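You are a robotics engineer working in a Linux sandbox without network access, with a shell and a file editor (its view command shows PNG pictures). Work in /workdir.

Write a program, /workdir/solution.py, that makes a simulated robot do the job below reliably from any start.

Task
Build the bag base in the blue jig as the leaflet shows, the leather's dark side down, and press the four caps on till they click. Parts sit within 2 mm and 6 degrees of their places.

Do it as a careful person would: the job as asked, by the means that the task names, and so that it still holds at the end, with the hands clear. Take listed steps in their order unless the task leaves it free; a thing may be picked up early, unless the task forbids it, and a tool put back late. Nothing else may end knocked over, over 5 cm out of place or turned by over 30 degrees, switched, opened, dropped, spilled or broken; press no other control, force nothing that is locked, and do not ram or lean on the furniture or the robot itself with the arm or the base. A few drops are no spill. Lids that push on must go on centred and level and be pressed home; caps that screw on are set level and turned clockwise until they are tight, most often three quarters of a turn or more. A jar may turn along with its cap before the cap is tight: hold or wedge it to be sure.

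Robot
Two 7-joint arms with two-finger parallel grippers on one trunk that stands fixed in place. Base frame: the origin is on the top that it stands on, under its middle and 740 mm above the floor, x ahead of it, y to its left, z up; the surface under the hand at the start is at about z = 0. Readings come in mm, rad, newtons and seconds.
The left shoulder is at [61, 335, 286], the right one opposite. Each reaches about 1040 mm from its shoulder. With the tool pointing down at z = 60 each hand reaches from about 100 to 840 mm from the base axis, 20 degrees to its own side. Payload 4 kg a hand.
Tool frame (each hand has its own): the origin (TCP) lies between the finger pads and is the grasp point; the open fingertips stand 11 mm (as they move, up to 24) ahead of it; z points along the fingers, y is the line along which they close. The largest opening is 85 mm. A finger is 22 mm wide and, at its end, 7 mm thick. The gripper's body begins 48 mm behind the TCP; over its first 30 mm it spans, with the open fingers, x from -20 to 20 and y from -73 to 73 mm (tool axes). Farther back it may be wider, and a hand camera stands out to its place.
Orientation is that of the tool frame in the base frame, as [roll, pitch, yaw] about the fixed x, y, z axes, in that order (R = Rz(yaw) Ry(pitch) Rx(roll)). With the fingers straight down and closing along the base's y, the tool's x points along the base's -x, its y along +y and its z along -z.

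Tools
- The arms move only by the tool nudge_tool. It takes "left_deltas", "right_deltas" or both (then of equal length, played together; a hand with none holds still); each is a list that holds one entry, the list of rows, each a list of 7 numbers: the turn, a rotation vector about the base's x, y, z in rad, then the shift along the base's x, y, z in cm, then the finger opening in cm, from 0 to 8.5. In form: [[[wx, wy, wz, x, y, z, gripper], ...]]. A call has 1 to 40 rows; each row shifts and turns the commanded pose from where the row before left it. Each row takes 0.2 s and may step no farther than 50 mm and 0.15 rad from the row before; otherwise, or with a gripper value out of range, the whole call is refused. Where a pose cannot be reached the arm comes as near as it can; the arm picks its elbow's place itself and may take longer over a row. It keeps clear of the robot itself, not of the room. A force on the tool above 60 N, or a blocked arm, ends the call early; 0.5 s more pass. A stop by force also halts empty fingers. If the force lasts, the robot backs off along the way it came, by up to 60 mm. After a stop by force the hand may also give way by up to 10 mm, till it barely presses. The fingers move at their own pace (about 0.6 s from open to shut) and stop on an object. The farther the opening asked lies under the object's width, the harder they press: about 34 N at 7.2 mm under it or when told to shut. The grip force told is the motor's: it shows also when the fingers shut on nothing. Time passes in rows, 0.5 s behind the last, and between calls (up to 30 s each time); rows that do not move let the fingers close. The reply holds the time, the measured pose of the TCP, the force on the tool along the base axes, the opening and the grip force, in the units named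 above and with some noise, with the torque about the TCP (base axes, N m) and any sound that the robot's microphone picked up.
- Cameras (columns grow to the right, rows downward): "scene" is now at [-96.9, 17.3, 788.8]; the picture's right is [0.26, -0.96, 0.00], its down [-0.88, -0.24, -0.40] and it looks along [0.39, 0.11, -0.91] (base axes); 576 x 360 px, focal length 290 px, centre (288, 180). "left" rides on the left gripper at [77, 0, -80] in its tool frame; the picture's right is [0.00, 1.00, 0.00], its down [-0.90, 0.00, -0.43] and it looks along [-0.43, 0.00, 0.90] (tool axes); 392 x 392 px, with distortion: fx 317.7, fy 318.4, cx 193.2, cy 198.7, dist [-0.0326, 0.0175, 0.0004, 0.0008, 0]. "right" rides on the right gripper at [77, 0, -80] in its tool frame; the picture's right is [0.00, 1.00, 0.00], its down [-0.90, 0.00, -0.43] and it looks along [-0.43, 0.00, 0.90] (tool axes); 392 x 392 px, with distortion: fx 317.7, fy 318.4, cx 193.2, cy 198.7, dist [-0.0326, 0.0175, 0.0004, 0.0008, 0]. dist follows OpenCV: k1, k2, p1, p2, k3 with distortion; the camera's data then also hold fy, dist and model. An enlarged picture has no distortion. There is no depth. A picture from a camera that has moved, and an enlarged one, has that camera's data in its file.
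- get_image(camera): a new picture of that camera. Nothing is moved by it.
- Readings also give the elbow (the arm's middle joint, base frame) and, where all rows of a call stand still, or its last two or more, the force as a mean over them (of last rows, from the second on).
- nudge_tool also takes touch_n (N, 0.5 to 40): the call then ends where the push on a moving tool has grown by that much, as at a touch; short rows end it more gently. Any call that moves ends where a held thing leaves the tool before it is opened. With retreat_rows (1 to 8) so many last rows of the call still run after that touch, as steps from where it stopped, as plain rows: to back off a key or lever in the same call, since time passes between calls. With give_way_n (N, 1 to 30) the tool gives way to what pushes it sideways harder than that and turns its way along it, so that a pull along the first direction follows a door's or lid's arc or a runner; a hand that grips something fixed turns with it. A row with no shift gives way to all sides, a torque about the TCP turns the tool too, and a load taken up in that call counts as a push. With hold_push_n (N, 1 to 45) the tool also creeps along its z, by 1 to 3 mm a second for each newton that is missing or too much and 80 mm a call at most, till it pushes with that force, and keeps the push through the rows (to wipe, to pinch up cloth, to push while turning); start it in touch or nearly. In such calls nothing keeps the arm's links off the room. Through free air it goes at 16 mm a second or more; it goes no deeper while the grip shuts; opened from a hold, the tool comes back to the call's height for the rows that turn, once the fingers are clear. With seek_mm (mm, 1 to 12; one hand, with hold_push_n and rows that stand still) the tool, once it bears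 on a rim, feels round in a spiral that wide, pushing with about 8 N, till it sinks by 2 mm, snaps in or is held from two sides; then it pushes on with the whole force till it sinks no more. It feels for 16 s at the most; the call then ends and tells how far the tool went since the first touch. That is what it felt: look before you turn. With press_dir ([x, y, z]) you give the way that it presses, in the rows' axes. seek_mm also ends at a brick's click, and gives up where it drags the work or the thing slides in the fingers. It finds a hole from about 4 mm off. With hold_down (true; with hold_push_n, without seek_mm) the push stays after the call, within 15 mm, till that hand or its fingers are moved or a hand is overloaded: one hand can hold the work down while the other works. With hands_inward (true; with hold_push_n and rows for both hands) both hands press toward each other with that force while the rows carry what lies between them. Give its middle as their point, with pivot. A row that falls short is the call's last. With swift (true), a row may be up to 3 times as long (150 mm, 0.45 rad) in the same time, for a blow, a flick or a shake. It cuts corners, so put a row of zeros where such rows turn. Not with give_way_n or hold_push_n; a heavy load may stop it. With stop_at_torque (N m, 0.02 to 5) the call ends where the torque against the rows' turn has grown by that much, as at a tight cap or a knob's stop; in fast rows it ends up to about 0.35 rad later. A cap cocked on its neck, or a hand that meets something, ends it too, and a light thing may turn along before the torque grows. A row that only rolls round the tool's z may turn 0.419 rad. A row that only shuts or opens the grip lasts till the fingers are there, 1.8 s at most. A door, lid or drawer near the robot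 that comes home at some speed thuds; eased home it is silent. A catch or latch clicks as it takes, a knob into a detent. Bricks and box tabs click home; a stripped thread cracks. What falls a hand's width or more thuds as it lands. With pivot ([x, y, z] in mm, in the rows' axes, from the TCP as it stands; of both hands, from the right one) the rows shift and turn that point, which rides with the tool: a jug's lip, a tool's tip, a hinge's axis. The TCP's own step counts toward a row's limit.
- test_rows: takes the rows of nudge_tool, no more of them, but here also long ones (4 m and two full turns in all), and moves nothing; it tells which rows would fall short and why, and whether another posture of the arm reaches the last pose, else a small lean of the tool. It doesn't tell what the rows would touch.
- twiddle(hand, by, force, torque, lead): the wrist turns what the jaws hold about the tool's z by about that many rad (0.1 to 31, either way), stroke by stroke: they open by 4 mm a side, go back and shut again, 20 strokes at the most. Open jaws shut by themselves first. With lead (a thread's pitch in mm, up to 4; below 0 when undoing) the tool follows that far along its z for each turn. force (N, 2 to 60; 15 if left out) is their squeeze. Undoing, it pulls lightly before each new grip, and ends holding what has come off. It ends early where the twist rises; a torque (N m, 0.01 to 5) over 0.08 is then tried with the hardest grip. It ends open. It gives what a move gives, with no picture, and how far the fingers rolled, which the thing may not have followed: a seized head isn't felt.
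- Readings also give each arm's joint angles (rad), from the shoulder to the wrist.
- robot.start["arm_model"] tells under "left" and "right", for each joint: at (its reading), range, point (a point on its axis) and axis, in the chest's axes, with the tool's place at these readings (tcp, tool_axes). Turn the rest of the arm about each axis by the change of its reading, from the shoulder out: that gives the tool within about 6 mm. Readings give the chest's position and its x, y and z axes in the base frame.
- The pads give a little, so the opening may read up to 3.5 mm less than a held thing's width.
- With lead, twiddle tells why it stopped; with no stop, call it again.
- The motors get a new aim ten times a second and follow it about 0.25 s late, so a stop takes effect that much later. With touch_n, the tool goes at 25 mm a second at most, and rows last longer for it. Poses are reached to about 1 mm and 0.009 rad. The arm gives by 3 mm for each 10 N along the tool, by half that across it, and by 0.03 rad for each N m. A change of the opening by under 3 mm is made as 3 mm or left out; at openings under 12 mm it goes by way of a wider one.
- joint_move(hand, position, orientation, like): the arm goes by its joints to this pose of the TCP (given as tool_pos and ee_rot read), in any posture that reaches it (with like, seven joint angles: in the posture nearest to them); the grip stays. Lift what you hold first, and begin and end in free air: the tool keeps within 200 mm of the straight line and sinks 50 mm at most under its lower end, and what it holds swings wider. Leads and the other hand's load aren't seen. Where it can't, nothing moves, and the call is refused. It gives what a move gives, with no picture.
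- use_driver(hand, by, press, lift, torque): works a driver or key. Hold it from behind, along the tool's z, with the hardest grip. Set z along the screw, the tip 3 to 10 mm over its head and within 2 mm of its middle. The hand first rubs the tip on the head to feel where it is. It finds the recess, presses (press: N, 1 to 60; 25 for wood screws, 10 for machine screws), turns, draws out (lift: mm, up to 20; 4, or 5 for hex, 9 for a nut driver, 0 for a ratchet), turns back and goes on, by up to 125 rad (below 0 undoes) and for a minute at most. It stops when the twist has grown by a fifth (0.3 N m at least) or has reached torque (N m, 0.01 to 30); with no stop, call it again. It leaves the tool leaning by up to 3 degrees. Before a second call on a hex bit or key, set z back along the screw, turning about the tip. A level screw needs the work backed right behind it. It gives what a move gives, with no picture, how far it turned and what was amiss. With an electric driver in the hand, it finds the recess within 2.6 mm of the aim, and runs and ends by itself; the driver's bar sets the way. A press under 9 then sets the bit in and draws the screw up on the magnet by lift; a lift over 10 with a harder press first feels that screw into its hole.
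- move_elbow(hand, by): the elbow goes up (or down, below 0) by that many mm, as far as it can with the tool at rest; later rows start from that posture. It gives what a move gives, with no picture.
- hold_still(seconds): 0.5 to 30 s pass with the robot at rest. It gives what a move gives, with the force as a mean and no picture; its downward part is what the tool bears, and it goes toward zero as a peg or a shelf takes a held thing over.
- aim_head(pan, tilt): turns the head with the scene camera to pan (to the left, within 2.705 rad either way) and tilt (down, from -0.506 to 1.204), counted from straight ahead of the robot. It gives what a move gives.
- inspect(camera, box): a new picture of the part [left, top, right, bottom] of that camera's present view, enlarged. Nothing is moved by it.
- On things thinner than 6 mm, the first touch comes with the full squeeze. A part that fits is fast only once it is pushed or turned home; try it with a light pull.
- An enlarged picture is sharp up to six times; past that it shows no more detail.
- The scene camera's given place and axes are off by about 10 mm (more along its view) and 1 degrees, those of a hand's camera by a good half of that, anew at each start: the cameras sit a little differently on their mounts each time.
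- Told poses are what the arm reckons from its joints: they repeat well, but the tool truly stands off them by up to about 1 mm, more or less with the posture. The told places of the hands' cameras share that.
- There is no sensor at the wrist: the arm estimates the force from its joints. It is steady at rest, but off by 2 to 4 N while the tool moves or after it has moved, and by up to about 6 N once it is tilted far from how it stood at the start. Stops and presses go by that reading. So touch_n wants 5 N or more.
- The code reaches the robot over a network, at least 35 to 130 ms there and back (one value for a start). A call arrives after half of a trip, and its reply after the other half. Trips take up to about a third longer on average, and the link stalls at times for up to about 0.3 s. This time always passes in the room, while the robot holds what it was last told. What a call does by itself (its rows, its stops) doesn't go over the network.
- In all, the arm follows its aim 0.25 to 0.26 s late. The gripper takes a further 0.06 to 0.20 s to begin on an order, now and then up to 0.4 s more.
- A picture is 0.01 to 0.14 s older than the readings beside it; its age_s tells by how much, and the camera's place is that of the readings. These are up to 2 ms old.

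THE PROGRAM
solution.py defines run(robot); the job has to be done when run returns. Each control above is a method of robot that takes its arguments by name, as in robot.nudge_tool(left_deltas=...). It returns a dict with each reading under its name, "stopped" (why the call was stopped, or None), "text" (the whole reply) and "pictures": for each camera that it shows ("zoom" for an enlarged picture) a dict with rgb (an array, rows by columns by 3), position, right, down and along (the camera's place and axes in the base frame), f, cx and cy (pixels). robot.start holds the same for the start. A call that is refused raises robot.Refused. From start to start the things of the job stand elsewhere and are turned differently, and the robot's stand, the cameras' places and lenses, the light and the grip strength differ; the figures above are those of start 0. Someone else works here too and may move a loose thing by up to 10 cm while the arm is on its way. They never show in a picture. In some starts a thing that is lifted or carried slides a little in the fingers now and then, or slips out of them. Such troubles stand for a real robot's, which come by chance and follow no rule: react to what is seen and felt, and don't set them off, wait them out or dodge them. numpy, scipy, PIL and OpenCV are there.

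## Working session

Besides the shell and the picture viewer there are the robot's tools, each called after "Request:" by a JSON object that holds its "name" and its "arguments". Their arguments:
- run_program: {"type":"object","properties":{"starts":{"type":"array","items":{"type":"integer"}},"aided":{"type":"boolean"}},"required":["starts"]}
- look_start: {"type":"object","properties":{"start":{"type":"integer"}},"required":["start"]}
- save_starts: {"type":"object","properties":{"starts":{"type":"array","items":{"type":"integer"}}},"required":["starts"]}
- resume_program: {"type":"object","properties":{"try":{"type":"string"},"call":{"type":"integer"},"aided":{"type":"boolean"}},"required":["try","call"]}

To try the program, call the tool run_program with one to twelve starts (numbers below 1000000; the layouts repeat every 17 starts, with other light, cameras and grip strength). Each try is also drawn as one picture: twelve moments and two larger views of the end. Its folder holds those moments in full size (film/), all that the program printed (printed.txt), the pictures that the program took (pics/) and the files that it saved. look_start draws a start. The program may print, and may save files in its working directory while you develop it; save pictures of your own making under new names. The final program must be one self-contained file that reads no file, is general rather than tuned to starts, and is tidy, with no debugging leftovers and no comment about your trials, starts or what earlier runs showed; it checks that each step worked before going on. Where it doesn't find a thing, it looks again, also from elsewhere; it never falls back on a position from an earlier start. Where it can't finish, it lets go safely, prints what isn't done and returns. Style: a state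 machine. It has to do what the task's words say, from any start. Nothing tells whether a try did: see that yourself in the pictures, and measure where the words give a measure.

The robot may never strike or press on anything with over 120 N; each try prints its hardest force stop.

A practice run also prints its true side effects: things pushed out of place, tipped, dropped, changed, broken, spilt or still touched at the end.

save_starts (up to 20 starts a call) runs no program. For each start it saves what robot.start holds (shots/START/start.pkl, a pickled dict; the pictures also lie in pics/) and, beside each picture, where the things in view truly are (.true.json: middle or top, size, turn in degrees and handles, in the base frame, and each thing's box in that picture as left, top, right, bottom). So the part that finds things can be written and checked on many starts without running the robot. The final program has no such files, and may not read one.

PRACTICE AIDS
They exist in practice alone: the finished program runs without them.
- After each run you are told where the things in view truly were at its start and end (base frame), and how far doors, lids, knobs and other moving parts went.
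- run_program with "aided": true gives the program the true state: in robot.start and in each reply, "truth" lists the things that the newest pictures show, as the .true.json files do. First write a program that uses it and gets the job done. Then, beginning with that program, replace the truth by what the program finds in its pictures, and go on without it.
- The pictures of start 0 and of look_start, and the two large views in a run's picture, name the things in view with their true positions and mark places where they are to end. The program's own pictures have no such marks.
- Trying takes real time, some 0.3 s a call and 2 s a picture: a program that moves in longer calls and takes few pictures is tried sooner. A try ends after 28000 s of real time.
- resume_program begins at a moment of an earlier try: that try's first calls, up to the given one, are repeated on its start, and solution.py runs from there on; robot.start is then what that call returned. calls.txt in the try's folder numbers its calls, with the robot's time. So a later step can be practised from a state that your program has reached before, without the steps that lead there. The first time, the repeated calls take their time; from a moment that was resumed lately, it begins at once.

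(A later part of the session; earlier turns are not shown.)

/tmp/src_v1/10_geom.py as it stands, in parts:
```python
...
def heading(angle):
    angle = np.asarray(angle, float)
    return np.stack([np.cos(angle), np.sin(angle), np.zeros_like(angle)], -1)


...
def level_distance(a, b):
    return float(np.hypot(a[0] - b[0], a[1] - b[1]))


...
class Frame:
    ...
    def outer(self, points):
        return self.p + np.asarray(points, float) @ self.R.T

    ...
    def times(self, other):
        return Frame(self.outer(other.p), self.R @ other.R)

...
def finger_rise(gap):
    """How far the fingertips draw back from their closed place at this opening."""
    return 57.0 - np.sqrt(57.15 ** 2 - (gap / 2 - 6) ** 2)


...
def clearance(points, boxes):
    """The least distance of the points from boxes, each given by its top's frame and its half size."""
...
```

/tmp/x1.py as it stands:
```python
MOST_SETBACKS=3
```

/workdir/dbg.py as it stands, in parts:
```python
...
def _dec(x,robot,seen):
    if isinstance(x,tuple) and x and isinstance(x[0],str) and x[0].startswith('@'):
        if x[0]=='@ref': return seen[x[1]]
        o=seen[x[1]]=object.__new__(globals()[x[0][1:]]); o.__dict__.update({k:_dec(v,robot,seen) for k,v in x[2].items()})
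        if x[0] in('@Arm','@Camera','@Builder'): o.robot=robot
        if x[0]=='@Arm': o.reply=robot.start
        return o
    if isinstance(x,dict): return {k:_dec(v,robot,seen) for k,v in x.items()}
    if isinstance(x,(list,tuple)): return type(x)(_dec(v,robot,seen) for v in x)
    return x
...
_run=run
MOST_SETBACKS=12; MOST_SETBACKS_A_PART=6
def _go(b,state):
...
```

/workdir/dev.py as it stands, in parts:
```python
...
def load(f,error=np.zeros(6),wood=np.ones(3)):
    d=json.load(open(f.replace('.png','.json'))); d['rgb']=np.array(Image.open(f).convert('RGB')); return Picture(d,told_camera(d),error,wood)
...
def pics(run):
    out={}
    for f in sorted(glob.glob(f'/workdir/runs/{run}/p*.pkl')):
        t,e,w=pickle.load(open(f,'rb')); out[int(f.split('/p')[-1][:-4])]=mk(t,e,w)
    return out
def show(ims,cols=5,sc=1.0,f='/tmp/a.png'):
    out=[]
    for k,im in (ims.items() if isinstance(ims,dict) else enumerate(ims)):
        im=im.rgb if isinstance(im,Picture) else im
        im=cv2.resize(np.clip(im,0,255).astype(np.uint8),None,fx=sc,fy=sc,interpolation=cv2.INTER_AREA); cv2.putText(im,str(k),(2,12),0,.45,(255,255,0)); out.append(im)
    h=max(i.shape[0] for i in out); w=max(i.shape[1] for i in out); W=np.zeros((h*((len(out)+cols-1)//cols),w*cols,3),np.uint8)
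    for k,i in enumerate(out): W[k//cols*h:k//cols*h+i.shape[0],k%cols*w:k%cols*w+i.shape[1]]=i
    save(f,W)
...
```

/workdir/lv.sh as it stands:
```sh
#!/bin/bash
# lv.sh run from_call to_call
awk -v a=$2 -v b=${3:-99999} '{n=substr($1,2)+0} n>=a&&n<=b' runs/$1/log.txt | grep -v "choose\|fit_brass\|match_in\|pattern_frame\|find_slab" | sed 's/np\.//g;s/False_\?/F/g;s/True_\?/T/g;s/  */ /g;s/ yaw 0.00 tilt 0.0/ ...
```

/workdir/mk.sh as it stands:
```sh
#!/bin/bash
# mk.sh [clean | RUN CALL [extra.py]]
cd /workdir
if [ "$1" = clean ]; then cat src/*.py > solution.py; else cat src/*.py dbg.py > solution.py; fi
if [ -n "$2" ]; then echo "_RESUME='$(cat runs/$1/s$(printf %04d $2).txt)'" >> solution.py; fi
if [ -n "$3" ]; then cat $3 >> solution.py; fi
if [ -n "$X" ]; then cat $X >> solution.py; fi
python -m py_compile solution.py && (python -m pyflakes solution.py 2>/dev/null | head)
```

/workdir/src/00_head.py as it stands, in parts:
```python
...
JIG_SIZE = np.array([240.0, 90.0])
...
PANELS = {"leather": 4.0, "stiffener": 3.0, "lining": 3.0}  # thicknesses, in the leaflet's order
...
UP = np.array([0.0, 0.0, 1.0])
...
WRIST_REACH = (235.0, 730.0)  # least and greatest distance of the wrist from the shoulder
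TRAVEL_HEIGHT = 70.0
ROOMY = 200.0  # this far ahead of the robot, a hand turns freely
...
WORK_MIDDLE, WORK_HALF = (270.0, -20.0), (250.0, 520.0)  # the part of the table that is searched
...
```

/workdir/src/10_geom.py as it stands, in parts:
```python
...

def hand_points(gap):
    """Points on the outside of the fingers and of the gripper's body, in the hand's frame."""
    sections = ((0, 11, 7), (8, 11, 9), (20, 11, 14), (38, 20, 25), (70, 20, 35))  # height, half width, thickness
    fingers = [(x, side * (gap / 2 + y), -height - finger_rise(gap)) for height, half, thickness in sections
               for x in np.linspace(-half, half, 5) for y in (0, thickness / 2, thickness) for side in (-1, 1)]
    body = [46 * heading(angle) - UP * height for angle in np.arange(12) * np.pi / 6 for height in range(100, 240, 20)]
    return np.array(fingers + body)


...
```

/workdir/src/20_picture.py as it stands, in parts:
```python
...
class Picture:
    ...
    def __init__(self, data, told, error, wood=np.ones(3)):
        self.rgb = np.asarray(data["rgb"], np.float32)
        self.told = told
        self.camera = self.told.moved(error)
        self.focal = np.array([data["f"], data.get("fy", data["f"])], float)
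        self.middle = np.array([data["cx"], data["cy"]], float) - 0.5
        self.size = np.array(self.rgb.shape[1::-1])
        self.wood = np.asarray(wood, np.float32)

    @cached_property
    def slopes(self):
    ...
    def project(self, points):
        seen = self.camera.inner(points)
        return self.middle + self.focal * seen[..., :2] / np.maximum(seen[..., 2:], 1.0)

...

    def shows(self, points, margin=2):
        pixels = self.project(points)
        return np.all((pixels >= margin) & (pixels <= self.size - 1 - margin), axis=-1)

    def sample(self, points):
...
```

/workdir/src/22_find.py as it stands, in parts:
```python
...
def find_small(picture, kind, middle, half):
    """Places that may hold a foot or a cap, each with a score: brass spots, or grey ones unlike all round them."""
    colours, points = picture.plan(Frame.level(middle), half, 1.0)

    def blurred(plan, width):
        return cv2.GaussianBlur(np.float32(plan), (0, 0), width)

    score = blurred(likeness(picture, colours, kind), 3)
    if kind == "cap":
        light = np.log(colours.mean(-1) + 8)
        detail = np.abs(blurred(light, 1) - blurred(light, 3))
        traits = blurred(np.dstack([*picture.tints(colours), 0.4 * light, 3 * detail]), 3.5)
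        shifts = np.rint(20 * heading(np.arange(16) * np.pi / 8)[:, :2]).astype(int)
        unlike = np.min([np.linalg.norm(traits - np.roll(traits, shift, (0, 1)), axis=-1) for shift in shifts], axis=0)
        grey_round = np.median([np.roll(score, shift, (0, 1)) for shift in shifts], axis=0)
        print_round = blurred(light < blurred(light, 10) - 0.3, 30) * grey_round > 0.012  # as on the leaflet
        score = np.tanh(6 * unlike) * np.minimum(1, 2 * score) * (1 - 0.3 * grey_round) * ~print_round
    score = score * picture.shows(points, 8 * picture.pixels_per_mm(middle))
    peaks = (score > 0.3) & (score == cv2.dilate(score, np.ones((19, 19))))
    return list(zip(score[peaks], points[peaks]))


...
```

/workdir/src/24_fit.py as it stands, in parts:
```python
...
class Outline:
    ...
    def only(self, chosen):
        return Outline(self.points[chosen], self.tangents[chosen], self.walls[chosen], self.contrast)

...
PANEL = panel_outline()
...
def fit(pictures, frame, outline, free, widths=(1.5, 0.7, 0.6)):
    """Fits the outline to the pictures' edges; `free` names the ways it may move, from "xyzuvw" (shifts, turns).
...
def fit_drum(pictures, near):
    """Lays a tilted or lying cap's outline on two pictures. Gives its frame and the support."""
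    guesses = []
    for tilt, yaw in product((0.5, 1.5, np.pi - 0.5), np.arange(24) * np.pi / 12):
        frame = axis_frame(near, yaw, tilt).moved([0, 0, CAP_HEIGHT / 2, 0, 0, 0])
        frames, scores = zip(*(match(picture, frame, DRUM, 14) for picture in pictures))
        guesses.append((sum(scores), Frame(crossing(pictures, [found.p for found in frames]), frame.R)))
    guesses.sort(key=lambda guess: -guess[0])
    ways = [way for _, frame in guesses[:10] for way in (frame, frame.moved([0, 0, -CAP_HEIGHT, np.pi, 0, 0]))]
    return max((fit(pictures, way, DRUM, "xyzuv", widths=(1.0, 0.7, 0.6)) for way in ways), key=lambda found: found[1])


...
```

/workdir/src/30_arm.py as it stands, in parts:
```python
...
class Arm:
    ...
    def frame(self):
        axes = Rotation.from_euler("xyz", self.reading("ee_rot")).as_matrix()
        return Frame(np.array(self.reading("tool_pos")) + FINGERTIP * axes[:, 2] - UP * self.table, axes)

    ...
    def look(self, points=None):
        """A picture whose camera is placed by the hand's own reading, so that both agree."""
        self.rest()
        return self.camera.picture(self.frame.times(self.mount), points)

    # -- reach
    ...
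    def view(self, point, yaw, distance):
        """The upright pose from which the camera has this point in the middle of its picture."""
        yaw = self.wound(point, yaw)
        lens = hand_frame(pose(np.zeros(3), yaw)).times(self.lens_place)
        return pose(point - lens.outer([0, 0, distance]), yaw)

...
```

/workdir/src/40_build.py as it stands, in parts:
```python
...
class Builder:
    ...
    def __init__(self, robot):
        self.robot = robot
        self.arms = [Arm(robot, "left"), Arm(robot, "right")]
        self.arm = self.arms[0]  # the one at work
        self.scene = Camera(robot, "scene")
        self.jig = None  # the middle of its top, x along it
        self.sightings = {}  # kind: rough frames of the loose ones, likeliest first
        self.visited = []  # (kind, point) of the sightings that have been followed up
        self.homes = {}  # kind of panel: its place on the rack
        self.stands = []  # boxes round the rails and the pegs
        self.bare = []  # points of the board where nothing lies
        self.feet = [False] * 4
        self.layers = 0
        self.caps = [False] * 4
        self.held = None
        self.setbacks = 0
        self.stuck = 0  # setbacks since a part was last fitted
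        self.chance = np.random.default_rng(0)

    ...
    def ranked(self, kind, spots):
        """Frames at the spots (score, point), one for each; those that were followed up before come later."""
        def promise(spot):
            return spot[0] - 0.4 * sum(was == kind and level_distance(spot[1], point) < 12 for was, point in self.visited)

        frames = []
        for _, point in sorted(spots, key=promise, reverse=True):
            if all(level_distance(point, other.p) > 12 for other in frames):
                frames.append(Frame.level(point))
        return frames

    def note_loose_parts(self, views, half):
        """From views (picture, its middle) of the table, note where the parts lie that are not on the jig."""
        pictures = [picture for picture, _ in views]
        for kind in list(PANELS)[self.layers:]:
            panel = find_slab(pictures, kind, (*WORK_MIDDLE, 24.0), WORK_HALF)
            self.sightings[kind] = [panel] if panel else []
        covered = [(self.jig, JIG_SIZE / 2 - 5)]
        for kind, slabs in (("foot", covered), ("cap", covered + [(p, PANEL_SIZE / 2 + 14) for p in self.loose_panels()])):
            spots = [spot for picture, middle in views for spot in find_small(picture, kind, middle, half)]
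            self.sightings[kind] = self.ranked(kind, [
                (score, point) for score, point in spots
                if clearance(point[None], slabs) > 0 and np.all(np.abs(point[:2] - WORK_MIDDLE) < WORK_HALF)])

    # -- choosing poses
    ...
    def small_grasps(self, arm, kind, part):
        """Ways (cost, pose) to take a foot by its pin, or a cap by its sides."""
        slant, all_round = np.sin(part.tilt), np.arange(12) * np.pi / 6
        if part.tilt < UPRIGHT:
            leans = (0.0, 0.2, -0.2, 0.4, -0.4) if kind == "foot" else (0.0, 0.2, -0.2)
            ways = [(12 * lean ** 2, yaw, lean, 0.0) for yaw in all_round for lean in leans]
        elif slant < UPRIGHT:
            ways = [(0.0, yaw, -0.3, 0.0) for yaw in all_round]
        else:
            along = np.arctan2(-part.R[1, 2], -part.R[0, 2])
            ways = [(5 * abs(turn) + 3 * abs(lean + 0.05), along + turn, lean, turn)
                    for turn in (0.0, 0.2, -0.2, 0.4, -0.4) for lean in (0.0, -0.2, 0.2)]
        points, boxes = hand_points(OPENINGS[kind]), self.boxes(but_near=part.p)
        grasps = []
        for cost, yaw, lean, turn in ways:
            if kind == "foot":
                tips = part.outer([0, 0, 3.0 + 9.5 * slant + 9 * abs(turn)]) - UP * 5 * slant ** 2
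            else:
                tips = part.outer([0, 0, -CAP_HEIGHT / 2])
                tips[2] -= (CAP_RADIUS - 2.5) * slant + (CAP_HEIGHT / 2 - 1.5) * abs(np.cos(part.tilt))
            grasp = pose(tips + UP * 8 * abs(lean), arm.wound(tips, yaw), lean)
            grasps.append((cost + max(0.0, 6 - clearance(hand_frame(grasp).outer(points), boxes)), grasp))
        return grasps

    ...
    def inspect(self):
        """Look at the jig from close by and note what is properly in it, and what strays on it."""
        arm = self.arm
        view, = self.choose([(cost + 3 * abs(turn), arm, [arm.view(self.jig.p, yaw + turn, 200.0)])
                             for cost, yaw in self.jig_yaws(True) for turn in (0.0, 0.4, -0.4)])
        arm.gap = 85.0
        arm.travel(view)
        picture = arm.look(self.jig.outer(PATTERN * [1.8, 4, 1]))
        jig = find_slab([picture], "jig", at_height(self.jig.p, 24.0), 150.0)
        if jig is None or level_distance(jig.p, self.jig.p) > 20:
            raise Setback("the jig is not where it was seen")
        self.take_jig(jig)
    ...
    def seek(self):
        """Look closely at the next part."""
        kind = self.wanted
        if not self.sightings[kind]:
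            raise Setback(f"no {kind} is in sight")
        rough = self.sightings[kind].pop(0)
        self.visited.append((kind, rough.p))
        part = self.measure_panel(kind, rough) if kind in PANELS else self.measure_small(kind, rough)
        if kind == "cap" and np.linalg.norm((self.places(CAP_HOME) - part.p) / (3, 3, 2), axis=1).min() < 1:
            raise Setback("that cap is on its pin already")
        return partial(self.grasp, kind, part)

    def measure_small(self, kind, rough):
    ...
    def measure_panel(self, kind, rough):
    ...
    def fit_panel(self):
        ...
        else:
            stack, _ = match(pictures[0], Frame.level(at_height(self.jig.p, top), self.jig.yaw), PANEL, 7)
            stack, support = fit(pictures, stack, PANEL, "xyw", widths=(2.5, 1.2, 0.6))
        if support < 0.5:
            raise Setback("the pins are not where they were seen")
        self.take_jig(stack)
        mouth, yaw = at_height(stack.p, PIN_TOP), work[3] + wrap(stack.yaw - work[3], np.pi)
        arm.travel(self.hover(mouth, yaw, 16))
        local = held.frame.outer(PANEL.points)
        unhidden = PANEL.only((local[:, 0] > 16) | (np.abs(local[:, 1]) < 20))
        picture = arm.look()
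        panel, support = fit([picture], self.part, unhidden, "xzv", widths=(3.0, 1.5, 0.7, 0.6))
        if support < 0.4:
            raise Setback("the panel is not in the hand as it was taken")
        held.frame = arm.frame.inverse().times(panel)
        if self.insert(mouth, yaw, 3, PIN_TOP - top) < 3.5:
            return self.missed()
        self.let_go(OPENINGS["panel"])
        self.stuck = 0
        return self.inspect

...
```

```bash
cd /workdir && python - <<'E'
def sub(f,a,b,n=1):
    s=open(f).read(); assert s.count(a)>=1,(f,a); open(f,'w').write(s.replace(a,b) if n==0 else s.replace(a,b,n))
sub('src/20_picture.py','''        self.wood = np.asarray(wood, np.float32)
''','''        self.wood = np.asarray(wood, np.float32)
        self.hidden = np.zeros(self.rgb.shape[:2], np.uint8)
''')
sub('src/20_picture.py','''    def shows(self, points, margin=2):
        pixels = self.project(points)
        return np.all((pixels >= margin) & (pixels <= self.size - 1 - margin), axis=-1)
''','''    def hide(self, points):
        """Leave out what lies behind the body that these points span."""
        cv2.fillConvexPoly(self.hidden, cv2.convexHull(np.int32(self.project(points))), 1)

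    def shows(self, points, margin=2):
        pixels = self.project(points)
        kept = np.clip(pixels, margin, self.size - 1 - margin)
        return np.all(pixels == kept, axis=-1) & (self.hidden[np.int32(kept[..., 1]), np.int32(kept[..., 0])] == 0)
''')
sub('src/10_geom.py','''def hand_points(gap):
    """Points on the outside of the fingers and of the gripper's body, in the hand's frame."""
    sections = ((0, 11, 7), (8, 11, 9), (20, 11, 14), (38, 20, 25), (70, 20, 35))  # height, half width, thickness
    fingers = [(x, side * (gap / 2 + y), -height - finger_rise(gap)) for height, half, thickness in sections
               for x in np.linspace(-half, half, 5) for y in (0, thickness / 2, thickness) for side in (-1, 1)]
    body = [46 * heading(angle) - UP * height for angle in np.arange(12) * np.pi / 6 for height in range(100, 240, 20)]
    return np.array(fingers + body)
''','''def finger_points(gap, side):
    """Points on the outside of one finger, in the hand's frame."""
    sections = ((0, 11, 7), (8, 11, 9), (20, 11, 14), (38, 20, 25), (70, 20, 35))  # height, half width, thickness
    return np.array([(x, side * (gap / 2 + y), -height - finger_rise(gap)) for height, half, thickness in sections
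                     for x in np.linspace(-half, half, 5) for y in (0, thickness / 2, thickness)])


def hand_points(gap):
    """Points on the outside of the fingers and of the gripper's body, in the hand's frame."""
    body = [46 * heading(angle) - UP * height for angle in np.arange(12) * np.pi / 6 for height in range(100, 240, 20)]
    return np.vstack([finger_points(gap, 1), finger_points(gap, -1), body])
''')
sub('src/30_arm.py','''        return self.camera.picture(self.frame.times(self.mount), points)
''','''        picture = self.camera.picture(self.frame.times(self.mount), points)
        for side in (1, -1):
            picture.hide(self.frame.outer(finger_points(self.opening, side)))
        return picture
''')
B='src/40_build.py'
sub(B,'''        local = held.frame.outer(PANEL.points)
        unhidden = PANEL.only((local[:, 0] > 16) | (np.abs(local[:, 1]) < 20))
        picture = arm.look()
        panel, support = fit([picture], self.part, unhidden, "xzv", widths=(3.0, 1.5, 0.7, 0.6))
''','''        panel, support = fit([arm.look()], self.part, PANEL, "xzv", widths=(3.0, 1.5, 0.7, 0.6))
''')
sub(B,'''[arm.view(self.jig.p, yaw + turn, 200.0)])''','''[arm.view(self.jig.p + 15 * heading(yaw), yaw + turn, 200.0)])''')
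sub(B,'''        self.visited = []  # (kind, point) of the sightings that have been followed up''','''        self.in_vain = []  # (kind, point) of the sightings where no part was found''')
sub(B,'''those that were followed up before come later."""''','''those that were looked at in vain come later."""''')
sub(B,'''for was, point in self.visited)''','''for was, point in self.in_vain)''')
sub(B,'''        self.visited.append((kind, rough.p))
        part = self.measure_panel(kind, rough) if kind in PANELS else self.measure_small(kind, rough)
''','''        self.in_vain.append((kind, rough.p))
        part = self.measure_panel(kind, rough) if kind in PANELS else self.measure_small(kind, rough)
        self.in_vain.pop()
''')
sub(B,'''        covered = [(self.jig, JIG_SIZE / 2 - 5)]
''','''        covered = [(self.jig, JIG_SIZE / 2 - 5)]
        posts = [(0.0, 0.0), *(arm.shoulder for arm in self.arms)]
''')
sub(B,'''                if clearance(point[None], slabs) > 0 and np.all(np.abs(point[:2] - WORK_MIDDLE) < WORK_HALF)])''',
'''                if clearance(point[None], slabs) > 0 and np.all(np.abs(point[:2] - WORK_MIDDLE) < WORK_HALF)
                and all(level_distance(point, post) > POST_RADIUS for post in posts)])''')
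sub('src/00_head.py','TRAVEL_HEIGHT =','POST_RADIUS = 74.0  # nothing lies nearer to the mast\'s or an arm\'s axis\nTRAVEL_HEIGHT =')
sub('dbg.py','''o.robot=robot
''','''o.robot=robot
        if x[0]=='@Builder' and 'in_vain' not in o.__dict__: o.in_vain=[]
''')
E
grep -h "'foot'" runs/0[12]*/log.txt | head -0; python - <<'E'
import json,glob,numpy as np
for s in range(17):
    P=set()
    for f in glob.glob(f'/workdir/shots/{s}/pics/*.true.json'):
        for t in json.load(open(f)):
            if 'foot' in t['name']: P.add(tuple(t['centre'][:2]))
    print(s,[round(min(np.hypot(x,y),np.hypot(x-61,abs(y)-335))) for x,y in P],end='; ')
E
./mk.sh 025_start2 587 /tmp/x1.py
```

```text
Traceback (most recent call last):
  File "<stdin>", line 6, in <module>
TypeError: string indices must be integers, not 'str'
```

Request:
{"name": "resume_program", "arguments": {"try": "022_start2", "call": 518, "aided": true}}

```text
start 2: the program ran to its end; ended at 752 s after 96 calls; force stops 0; side effects: none; picture: runs/026_start2/film.png
truly, at the start (base frame, mm): brown leather panel middle [348.0, 273.0, 23.0], turned -90.0 degrees; grey stiffener panel middle [172.0, 273.0, 23.0], turned -90.0 degrees; red lining panel middle [260.0, 273.0, 23.0], turned -90.0 degrees; brass bag foot middle [165.0, -238.0, 21.0], turned 81.0 degrees; brass bag foot middle [373.0, -256.0, 21.0], turned -48.0 degrees; silver rivet cap middle [290.0, -337.0, 19.0], turned -90.0 degrees; bag base leaflet middle [572.0, 265.0, 133.0], turned -91.0 degrees; thread spool middle [635.0, -357.0, 32.0], turned -90.0 degrees; thread spool middle [650.0, -437.0, 32.0], turned -90.0 degrees; bag base board middle [260.0, 3.0, 11.0], turned -90.0 degrees; thread spool middle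 [640.0, -517.0, 32.0], turned -90.0 degrees; blue base jig middle [220.0, 3.0, 19.0], turned -90.0 degrees
truly, at the end (base frame, mm): brown leather panel middle [220.0, 3.0, 34.0], turned -91.0 degrees; red lining panel middle [220.0, 3.0, 40.0], turned -91.0 degrees; bag base leaflet middle [572.0, 265.0, 133.0], turned -91.0 degrees
Setback: the cap is not where it was seen
Setback: the cap could not be measured
Setback: the cap is not where it was seen
Not done: 0 feet, 0 panels and 1 caps are still to be fitted.
```

```bash
cd /workdir && W=200 ./lv.sh 026_start2 587 999 | grep -v "locate\|settle\|fit x\|fit z\|== rec\|== surv\|== insp" | sed "s/{'leather.*'cap'://" | tail -32; python -c "
from dev import *
Q=pics('026_start2')
show({k:Q[k] for k in Q if k>600 and Q[k].rgb.shape[1]==392},cols=5,sc=0.7)
"
```

```text
[589] == seek right 623.1 4 3 3 
[594] truth leather(220,3,34 y-91 t0) stiffener(220,3,37 y-91 t0) lining(220,3,40 y-91 t0) foot(235,-72,35 y110 t0) cap(205,-72,48 y-90 t0) cap(236,79,47 y-67 t0) cap(206,78,47 y-64 t0) jig(220,3,19 y
[594] !! Setback the cap is not where it was seen
[596] grip (50.0,) 49.9 0.0
[605] truth cap(303,-248,13 y-138 t180)
[607]  [[308.0, -245.0], [388.0, -308.0], [169.0, -387.0], [388.0, -379.0], [146.0, -363.0], [271.0, -382.0]]} 181
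[612] == seek right 650.2 4 3 3 
[619] measure_cap -> F([ 302.94 -247.33 9.9 ] yaw 180.00 tilt 180.0)
[619] == grasp right 657.9 4 3 3 
[625] lower 13.67 F [ 302.79 -247.43 13.47 -1.04 -0.3 -0.01] [1.4, -0.5, 1.0] 24.4
[626] grip (0.0,) 13.9 26.8
[627] == set_down right 668.7 4 3 3 F([1.79 0. 3.4 ] yaw 0.00 tilt 17.3)
[639] lower 2.74 T [318.72 4.29 18.74 -4.72 1.05 -0. ] [2.1, -0.8, 1.4] 13.9
[641] grip (28.0,) 28.1 0.1
[650] == seek right 701.5 4 3 3 
[654] truth cap(320,3,17 y8 t108)
[657] measure_cap -> None
[657] !! Setback the cap could not be measured
[659] grip (50.0,) 50.4 0.0
[671]  [[388.0, -308.0], [169.0, -387.0], [388.0, -379.0], [271.0, -382.0], [84.0, -517.0], [374.0, 383.0]]} 188
[676] == seek right 735.3 4 3 3 
[680] !! Setback the cap is not where it was seen
[680] == give_up right 744.5 4 3 3 
```

View /tmp/a.png

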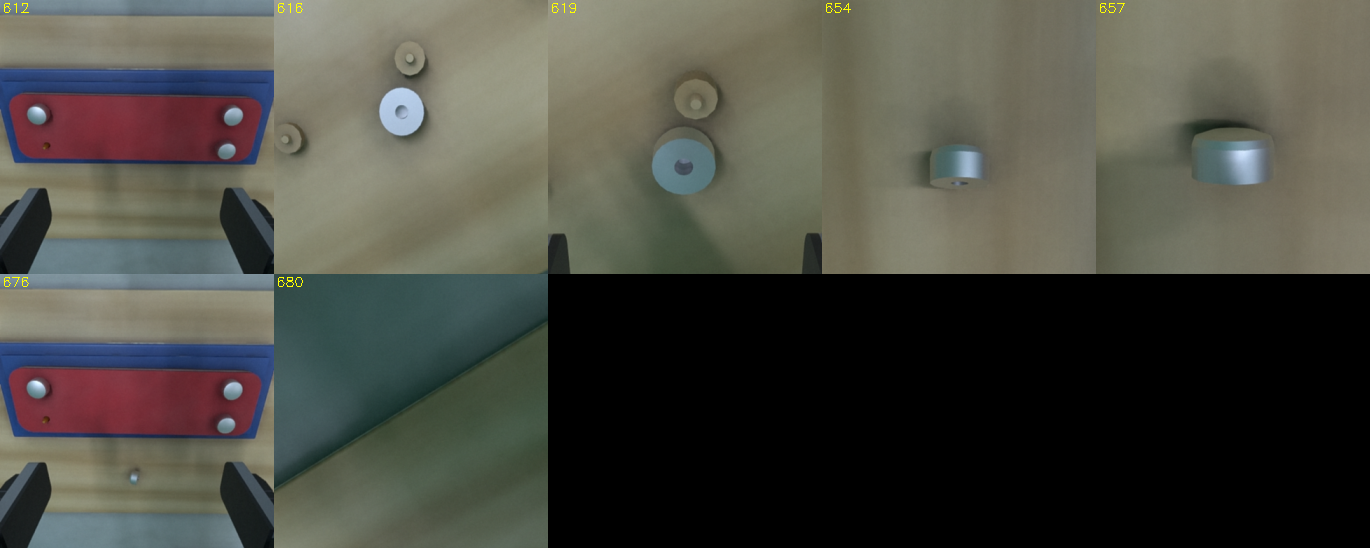

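```bash
cd /workdir && sed -i 's/product((0.5, 1.5, np.pi - 0.5), np.arange(24) \* np.pi \/ 12)/product((0.5, 1.5, 1.9, np.pi - 0.5), np.arange(24) * np.pi \/ 12)/' src/24_fit.py && cat > /tmp/t2.py <<'E'
from dev import *
Q=pics('026_start2')
f,s=fit_drum([Q[654],Q[657]],np.array([320,3,14.])); print(f.outer([0,0,-3.8]),np.degrees(f.tilt),s)
tiles = [np.array([x, y, 14.0]) for x in (130.0, 390.0) for y in (-370.0, -30.0, 310.0)]
def surveys(run):
    Q=pics(run); ks=[k for k in Q if Q[k].rgb.shape[1]==576]
    return [[Q[k] for k in ks[i:i+6]] for i in range(0,len(ks),6)]
for run,idx in (('026_start2',[0,1]),('025_start2',[1]),('022_start8',[0,3,9]),('021_start9',[0,4]),('021_start0',[0])):
    S=surveys(run)
    for i in idx:
        if i>=len(S): continue
        sp=sorted([x for p,t in zip(S[i],tiles) for x in find_small(p,'cap',t,(170.,230.))],key=lambda x:-x[0]); out=[]
        for s,p in sp:
            if all(level_distance(p,q)>12 for _,q in out) and not(abs(p[0]-220)<50 and abs(p[1])<170) and min(level_distance(p,q) for q in((0,0),(61,335),(61,-335)))>74 and abs(p[1]+20)<520 and 20<p[0]<520: out.append((s,p))
        print(run,i,' '.join('%.2f(%d,%d)'%(s,p[0],p[1]) for s,p in out[:9]))
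E
python -c "exec(open('/tmp/t2.py').read())"; sed -i 's/heading(np.arange(16) \* np.pi \/ 8)\[:, :2\]/heading(np.arange(48) * np.pi \/ 24)[:, :2]/' src/22_find.py;  python -c "exec(open('/tmp/t2.py').read())"
```

```text
[319.42   4.    17.45] 107.93203472376783 0.7704081632653061
026_start2 0 0.98(308,-245) 0.44(388,-308) 0.41(169,-387) 0.40(388,-379) 0.38(146,-363) 0.35(271,-382) 0.34(84,-513) 0.34(380,217) 0.33(374,383)
026_start2 1 0.98(322,5) 0.46(388,-308) 0.42(169,-387) 0.40(388,-379) 0.37(271,-382) 0.33(84,-517) 0.33(374,383) 0.33(380,217) 0.33(139,-277)
025_start2 1 0.99(322,12) 0.46(388,-307) 0.40(169,-387) 0.40(388,-379) 0.35(146,-363) 0.35(271,-382) 0.34(89,-518) 0.34(380,217) 0.33(139,-276)
022_start8 0 0.99(314,-282) 0.98(312,-231) 0.97(317,-334) 0.96(318,-384) 0.89(151,-283) 0.71(151,-259) 0.66(67,-175) 0.54(218,187) 0.51(212,326)
022_start8 3 0.98(297,-289) 0.98(296,-238) 0.97(300,-340) 0.96(302,-390) 0.40(273,-433) 0.40(138,-272) 0.38(389,-285) 0.38(255,-433) 0.37(390,-430)
022_start8 9 0.96(302,-390) 0.39(138,-272) 0.38(273,-433) 0.38(389,-284) 0.37(391,-409) 0.37(390,-430) 0.35(255,-433) 0.33(86,-524)
021_start9 0 0.98(296,-302) 0.98(294,-250) 0.96(298,-355) 0.96(301,-407) 0.50(190,315) 0.49(125,-187) 0.47(146,121) 0.46(140,314) 0.44(378,125)
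021_start9 4 0.98(266,-204) 0.96(303,-344) 0.41(146,-382) 0.40(393,-290) 0.36(395,-438) 0.35(138,-277) 0.35(396,-417) 0.34(377,345) 0.33(395,-402)
021_start0 0 0.98(298,-186) 0.98(297,-136) 0.98(299,-236) 0.98(299,-287) 0.61(202,232) 0.48(514,256) 0.46(155,232) 0.46(389,-332) 0.46(255,-334)
[319.42   4.    17.45] 107.93203472376783 0.7704081632653061
026_start2 0 0.98(308,-244) 0.44(388,-308) 0.35(170,-387) 0.35(387,-380) 0.32(256,-382) 0.32(279,-382) 0.32(83,-511)
026_start2 1 0.98(322,5) 0.46(388,-308) 0.35(387,-380) 0.35(170,-386) 0.33(257,-382) 0.31(281,-382) 0.30(139,-275)
025_start2 1 0.99(322,12) 0.46(388,-307) 0.35(387,-380) 0.35(170,-386) 0.31(278,-382) 0.30(256,-382)
022_start8 0 0.98(314,-282) 0.98(312,-231) 0.97(317,-334) 0.96(318,-384) 0.85(151,-283) 0.65(151,-259) 0.65(71,-177) 0.54(218,187) 0.42(216,314)
022_start8 3 0.98(297,-289) 0.98(296,-238) 0.97(300,-340) 0.96(302,-390) 0.40(138,-272) 0.38(389,-285) 0.38(255,-433) 0.36(391,-409) 0.34(476,142)
022_start8 9 0.96(302,-390) 0.39(138,-272) 0.38(389,-284) 0.36(391,-409) 0.35(255,-433) 0.35(476,142) 0.34(466,198) 0.32(277,-433)
021_start9 0 0.98(296,-302) 0.98(294,-250) 0.96(298,-355) 0.96(301,-407) 0.42(194,302) 0.41(127,-184) 0.40(389,-293) 0.39(134,-283) 0.39(379,127)
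021_start9 4 0.98(266,-204) 0.96(303,-344) 0.40(393,-290) 0.35(138,-277) 0.35(396,-417) 0.33(395,-402) 0.33(258,-442) 0.32(395,-360) 0.32(135,-241)
021_start0 0 0.98(298,-186) 0.98(297,-136) 0.98(299,-236) 0.98(299,-287) 0.46(515,257) 0.46(255,-334) 0.41(281,-334) 0.39(390,-330) 0.36(204,234)
```

```bash
cd /workdir && python - <<'E'
def sub(f,a,b,n=1):
    s=open(f).read(); assert s.count(a)>=1,(f,a); open(f,'w').write(s.replace(a,b) if n==0 else s.replace(a,b,n))
sub('src/40_build.py','''            return spot[0] - 0.4 * sum(was''','''            return spot[0] * 0.75 ** sum(was''')
E
grep -n " 70[0-2]\.[0-9] s" runs/026_start2/calls.txt; ./mk.sh 026_start2 650 /tmp/x1.py
```

```text
580:580 700.4 s nudge_tool
581:581 701.5 s move_elbow
582:582 701.6 s test_rows
```

Request:
{"name": "resume_program", "arguments": {"try": "026_start2", "call": 581, "aided": true}}

```text
start 2: the program ran to its end; ended at 846 s after 122 calls; force stops 0; side effects: none; picture: runs/027_start2/film.png
truly, at the start (base frame, mm): brown leather panel middle [348.0, 273.0, 23.0], turned -90.0 degrees; grey stiffener panel middle [172.0, 273.0, 23.0], turned -90.0 degrees; red lining panel middle [260.0, 273.0, 23.0], turned -90.0 degrees; brass bag foot middle [165.0, -238.0, 21.0], turned 81.0 degrees; brass bag foot middle [373.0, -256.0, 21.0], turned -48.0 degrees; silver rivet cap middle [290.0, -337.0, 19.0], turned -90.0 degrees; bag base leaflet middle [572.0, 265.0, 133.0], turned -91.0 degrees; thread spool middle [635.0, -357.0, 32.0], turned -90.0 degrees; thread spool middle [650.0, -437.0, 32.0], turned -90.0 degrees; bag base board middle [260.0, 3.0, 11.0], turned -90.0 degrees; thread spool middle [640.0, -517.0, 32.0], turned -90.0 degrees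; blue base jig middle [220.0, 3.0, 19.0], turned -90.0 degrees
truly, at the end (base frame, mm): brown leather panel middle [221.0, 4.0, 34.0], turned -90.0 degrees; grey stiffener panel middle [221.0, 4.0, 37.0], turned -90.0 degrees; red lining panel middle [221.0, 4.0, 40.0], turned -90.0 degrees; silver rivet cap middle [205.0, -71.0, 48.0], turned -90.0 degrees; silver rivet cap middle [236.0, 79.0, 47.0], turned -67.0 degrees; silver rivet cap middle [206.0, 78.0, 47.0], turned -64.0 degrees; silver rivet cap middle [235.0, -72.0, 48.0], turned 68.0 degrees; bag base leaflet middle [572.0, 265.0, 133.0], turned -91.0 degrees
Setback: the right arm was stopped: stopped in row 16 (right hand): the held thing left the tool; the commanded pose is now the measured one
The bag base is built, and its four caps are pressed home.
```

```bash
cd /workdir && W=200 ./lv.sh 027_start2 587 999 | grep -v "locate\|settle\|fit x\|fit z\|== rec\|== surv\|== insp" | sed "s/{'leather.*'cap'://; s/leather.*lining//" | tail -32
```

```text
[679] lower -2.08 T [338.97 -0.94 18.6 -4.71 1.05 0. ] [0.1, -1.8, -0.7] 14.8
[681] grip (28.0,) 27.6 0.2
[690] == seek right 749.4 4 3 3 
[694] truth cap(339,7,13 y-26 t0)
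[697] measure_cap -> F([338.71 7.79 16.6 ])
[697] == grasp right 754.8 4 3 3 
[702] lower 11.00 F [338.66 8.1 11.3 -4.71 0. 0. ] [1.2, 0.9, 1.0] 23.6
[703] grip (0.0,) 14.8 27.0
[704] == fit_cap right 762.6 4 3 3 F([ 0.33 -0. -5.5 ] yaw 180.00 tilt 179.8)
[706] STOP stopped in row 16 (right hand): the held thing left the tool; the commanded pose is now the measured one
[706] !! Setback the right arm was stopped: stopped in row 16 (right hand): the held thing left the tool; the commanded pose is now the measured one
[708] grip (10.0,) 10.0 0.0
[713] truth cap(326,-44,13 y76 t0)
[719]  [[323.0, -42.0], [388.0, -307.0], [388.0, -379.0], [170.0, -386.0], [84.0, -517.0], [256.0, -382.0]]} 187
[724] == seek right 787.7 4 3 3 
[731] measure_cap -> F([325.51 -43.64 16.6 ])
[731] == grasp right 796.0 4 3 3 
[735] lower 10.50 F [325.65 -43.64 9.9 -0.01 -0. -0. ] [2.2, -0.3, -0.4] 24.4
[736] grip (0.0,) 14.8 26.7
[737] == fit_cap right 803.3 4 3 3 F([ 0.12 -0. -6.7 ] yaw 180.00 tilt 179.9)
[744] truth cap(235,-72,62 y76 t0)
[749] lower 36.16 T [235.05 -71.91 44. -0. -0. -0. ] [2.1, 2.2, 1.2] 14.8
[749] insert [234.91 -71.89 47. ] 3.21 [ 0.12 -0. -7.39] part [234.91 -71.91 51.39]
[750] lower 24.00 T [235.4 -71.41 42.1 -0. -0. -0. ] [1.6, 1.7, 3.9] 14.8
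[752] grip (24.0,) 24.4 0.0
[757] truth stiffener(221,3,37 y-91 t0) lining(221,3,40 y-91 t0) cap(235,-72,48 y68 t0)
[757] == press right 824.2 4 3 3 
[763] HEARD heard: snap ["right joints allow a turn about the tool's z of", 'heard', 'stopped in row 10 (right hand)']
[763] lower 48.00 T [234.95 -70.49 51.9 0. 0. 0. ] [0.6, -0.8, 2.8] 0.0
[764] lower 26.30 T [236.2 -68.86 51.8 0. 0. 0. ] [-0.7, -1.2, 3.7] 0.0
[769] truth (221,4,40 y-90 t0) cap(205,-71,48 y-90 t0)
[769] == finish right 839.6 4 3 4 
```

```bash
cd /workdir && sed -i 's/(CAP_HEIGHT \/ 2 - 1.5) \* abs/(CAP_HEIGHT \/ 2 - 2.0) * abs/' src/40_build.py && sed -i 's/^MOST_SETBACKS=12; MOST_SETBACKS_A_PART=6/MOST_SETBACKS=20; MOST_SETBACKS_A_PART=8/' dbg.py && ./mk.sh && df -h /workdir | tail -1 && du -sh runs
```

```text
/dev/vda        252G  2.6G   79G   4% /
1.2G	runs
```

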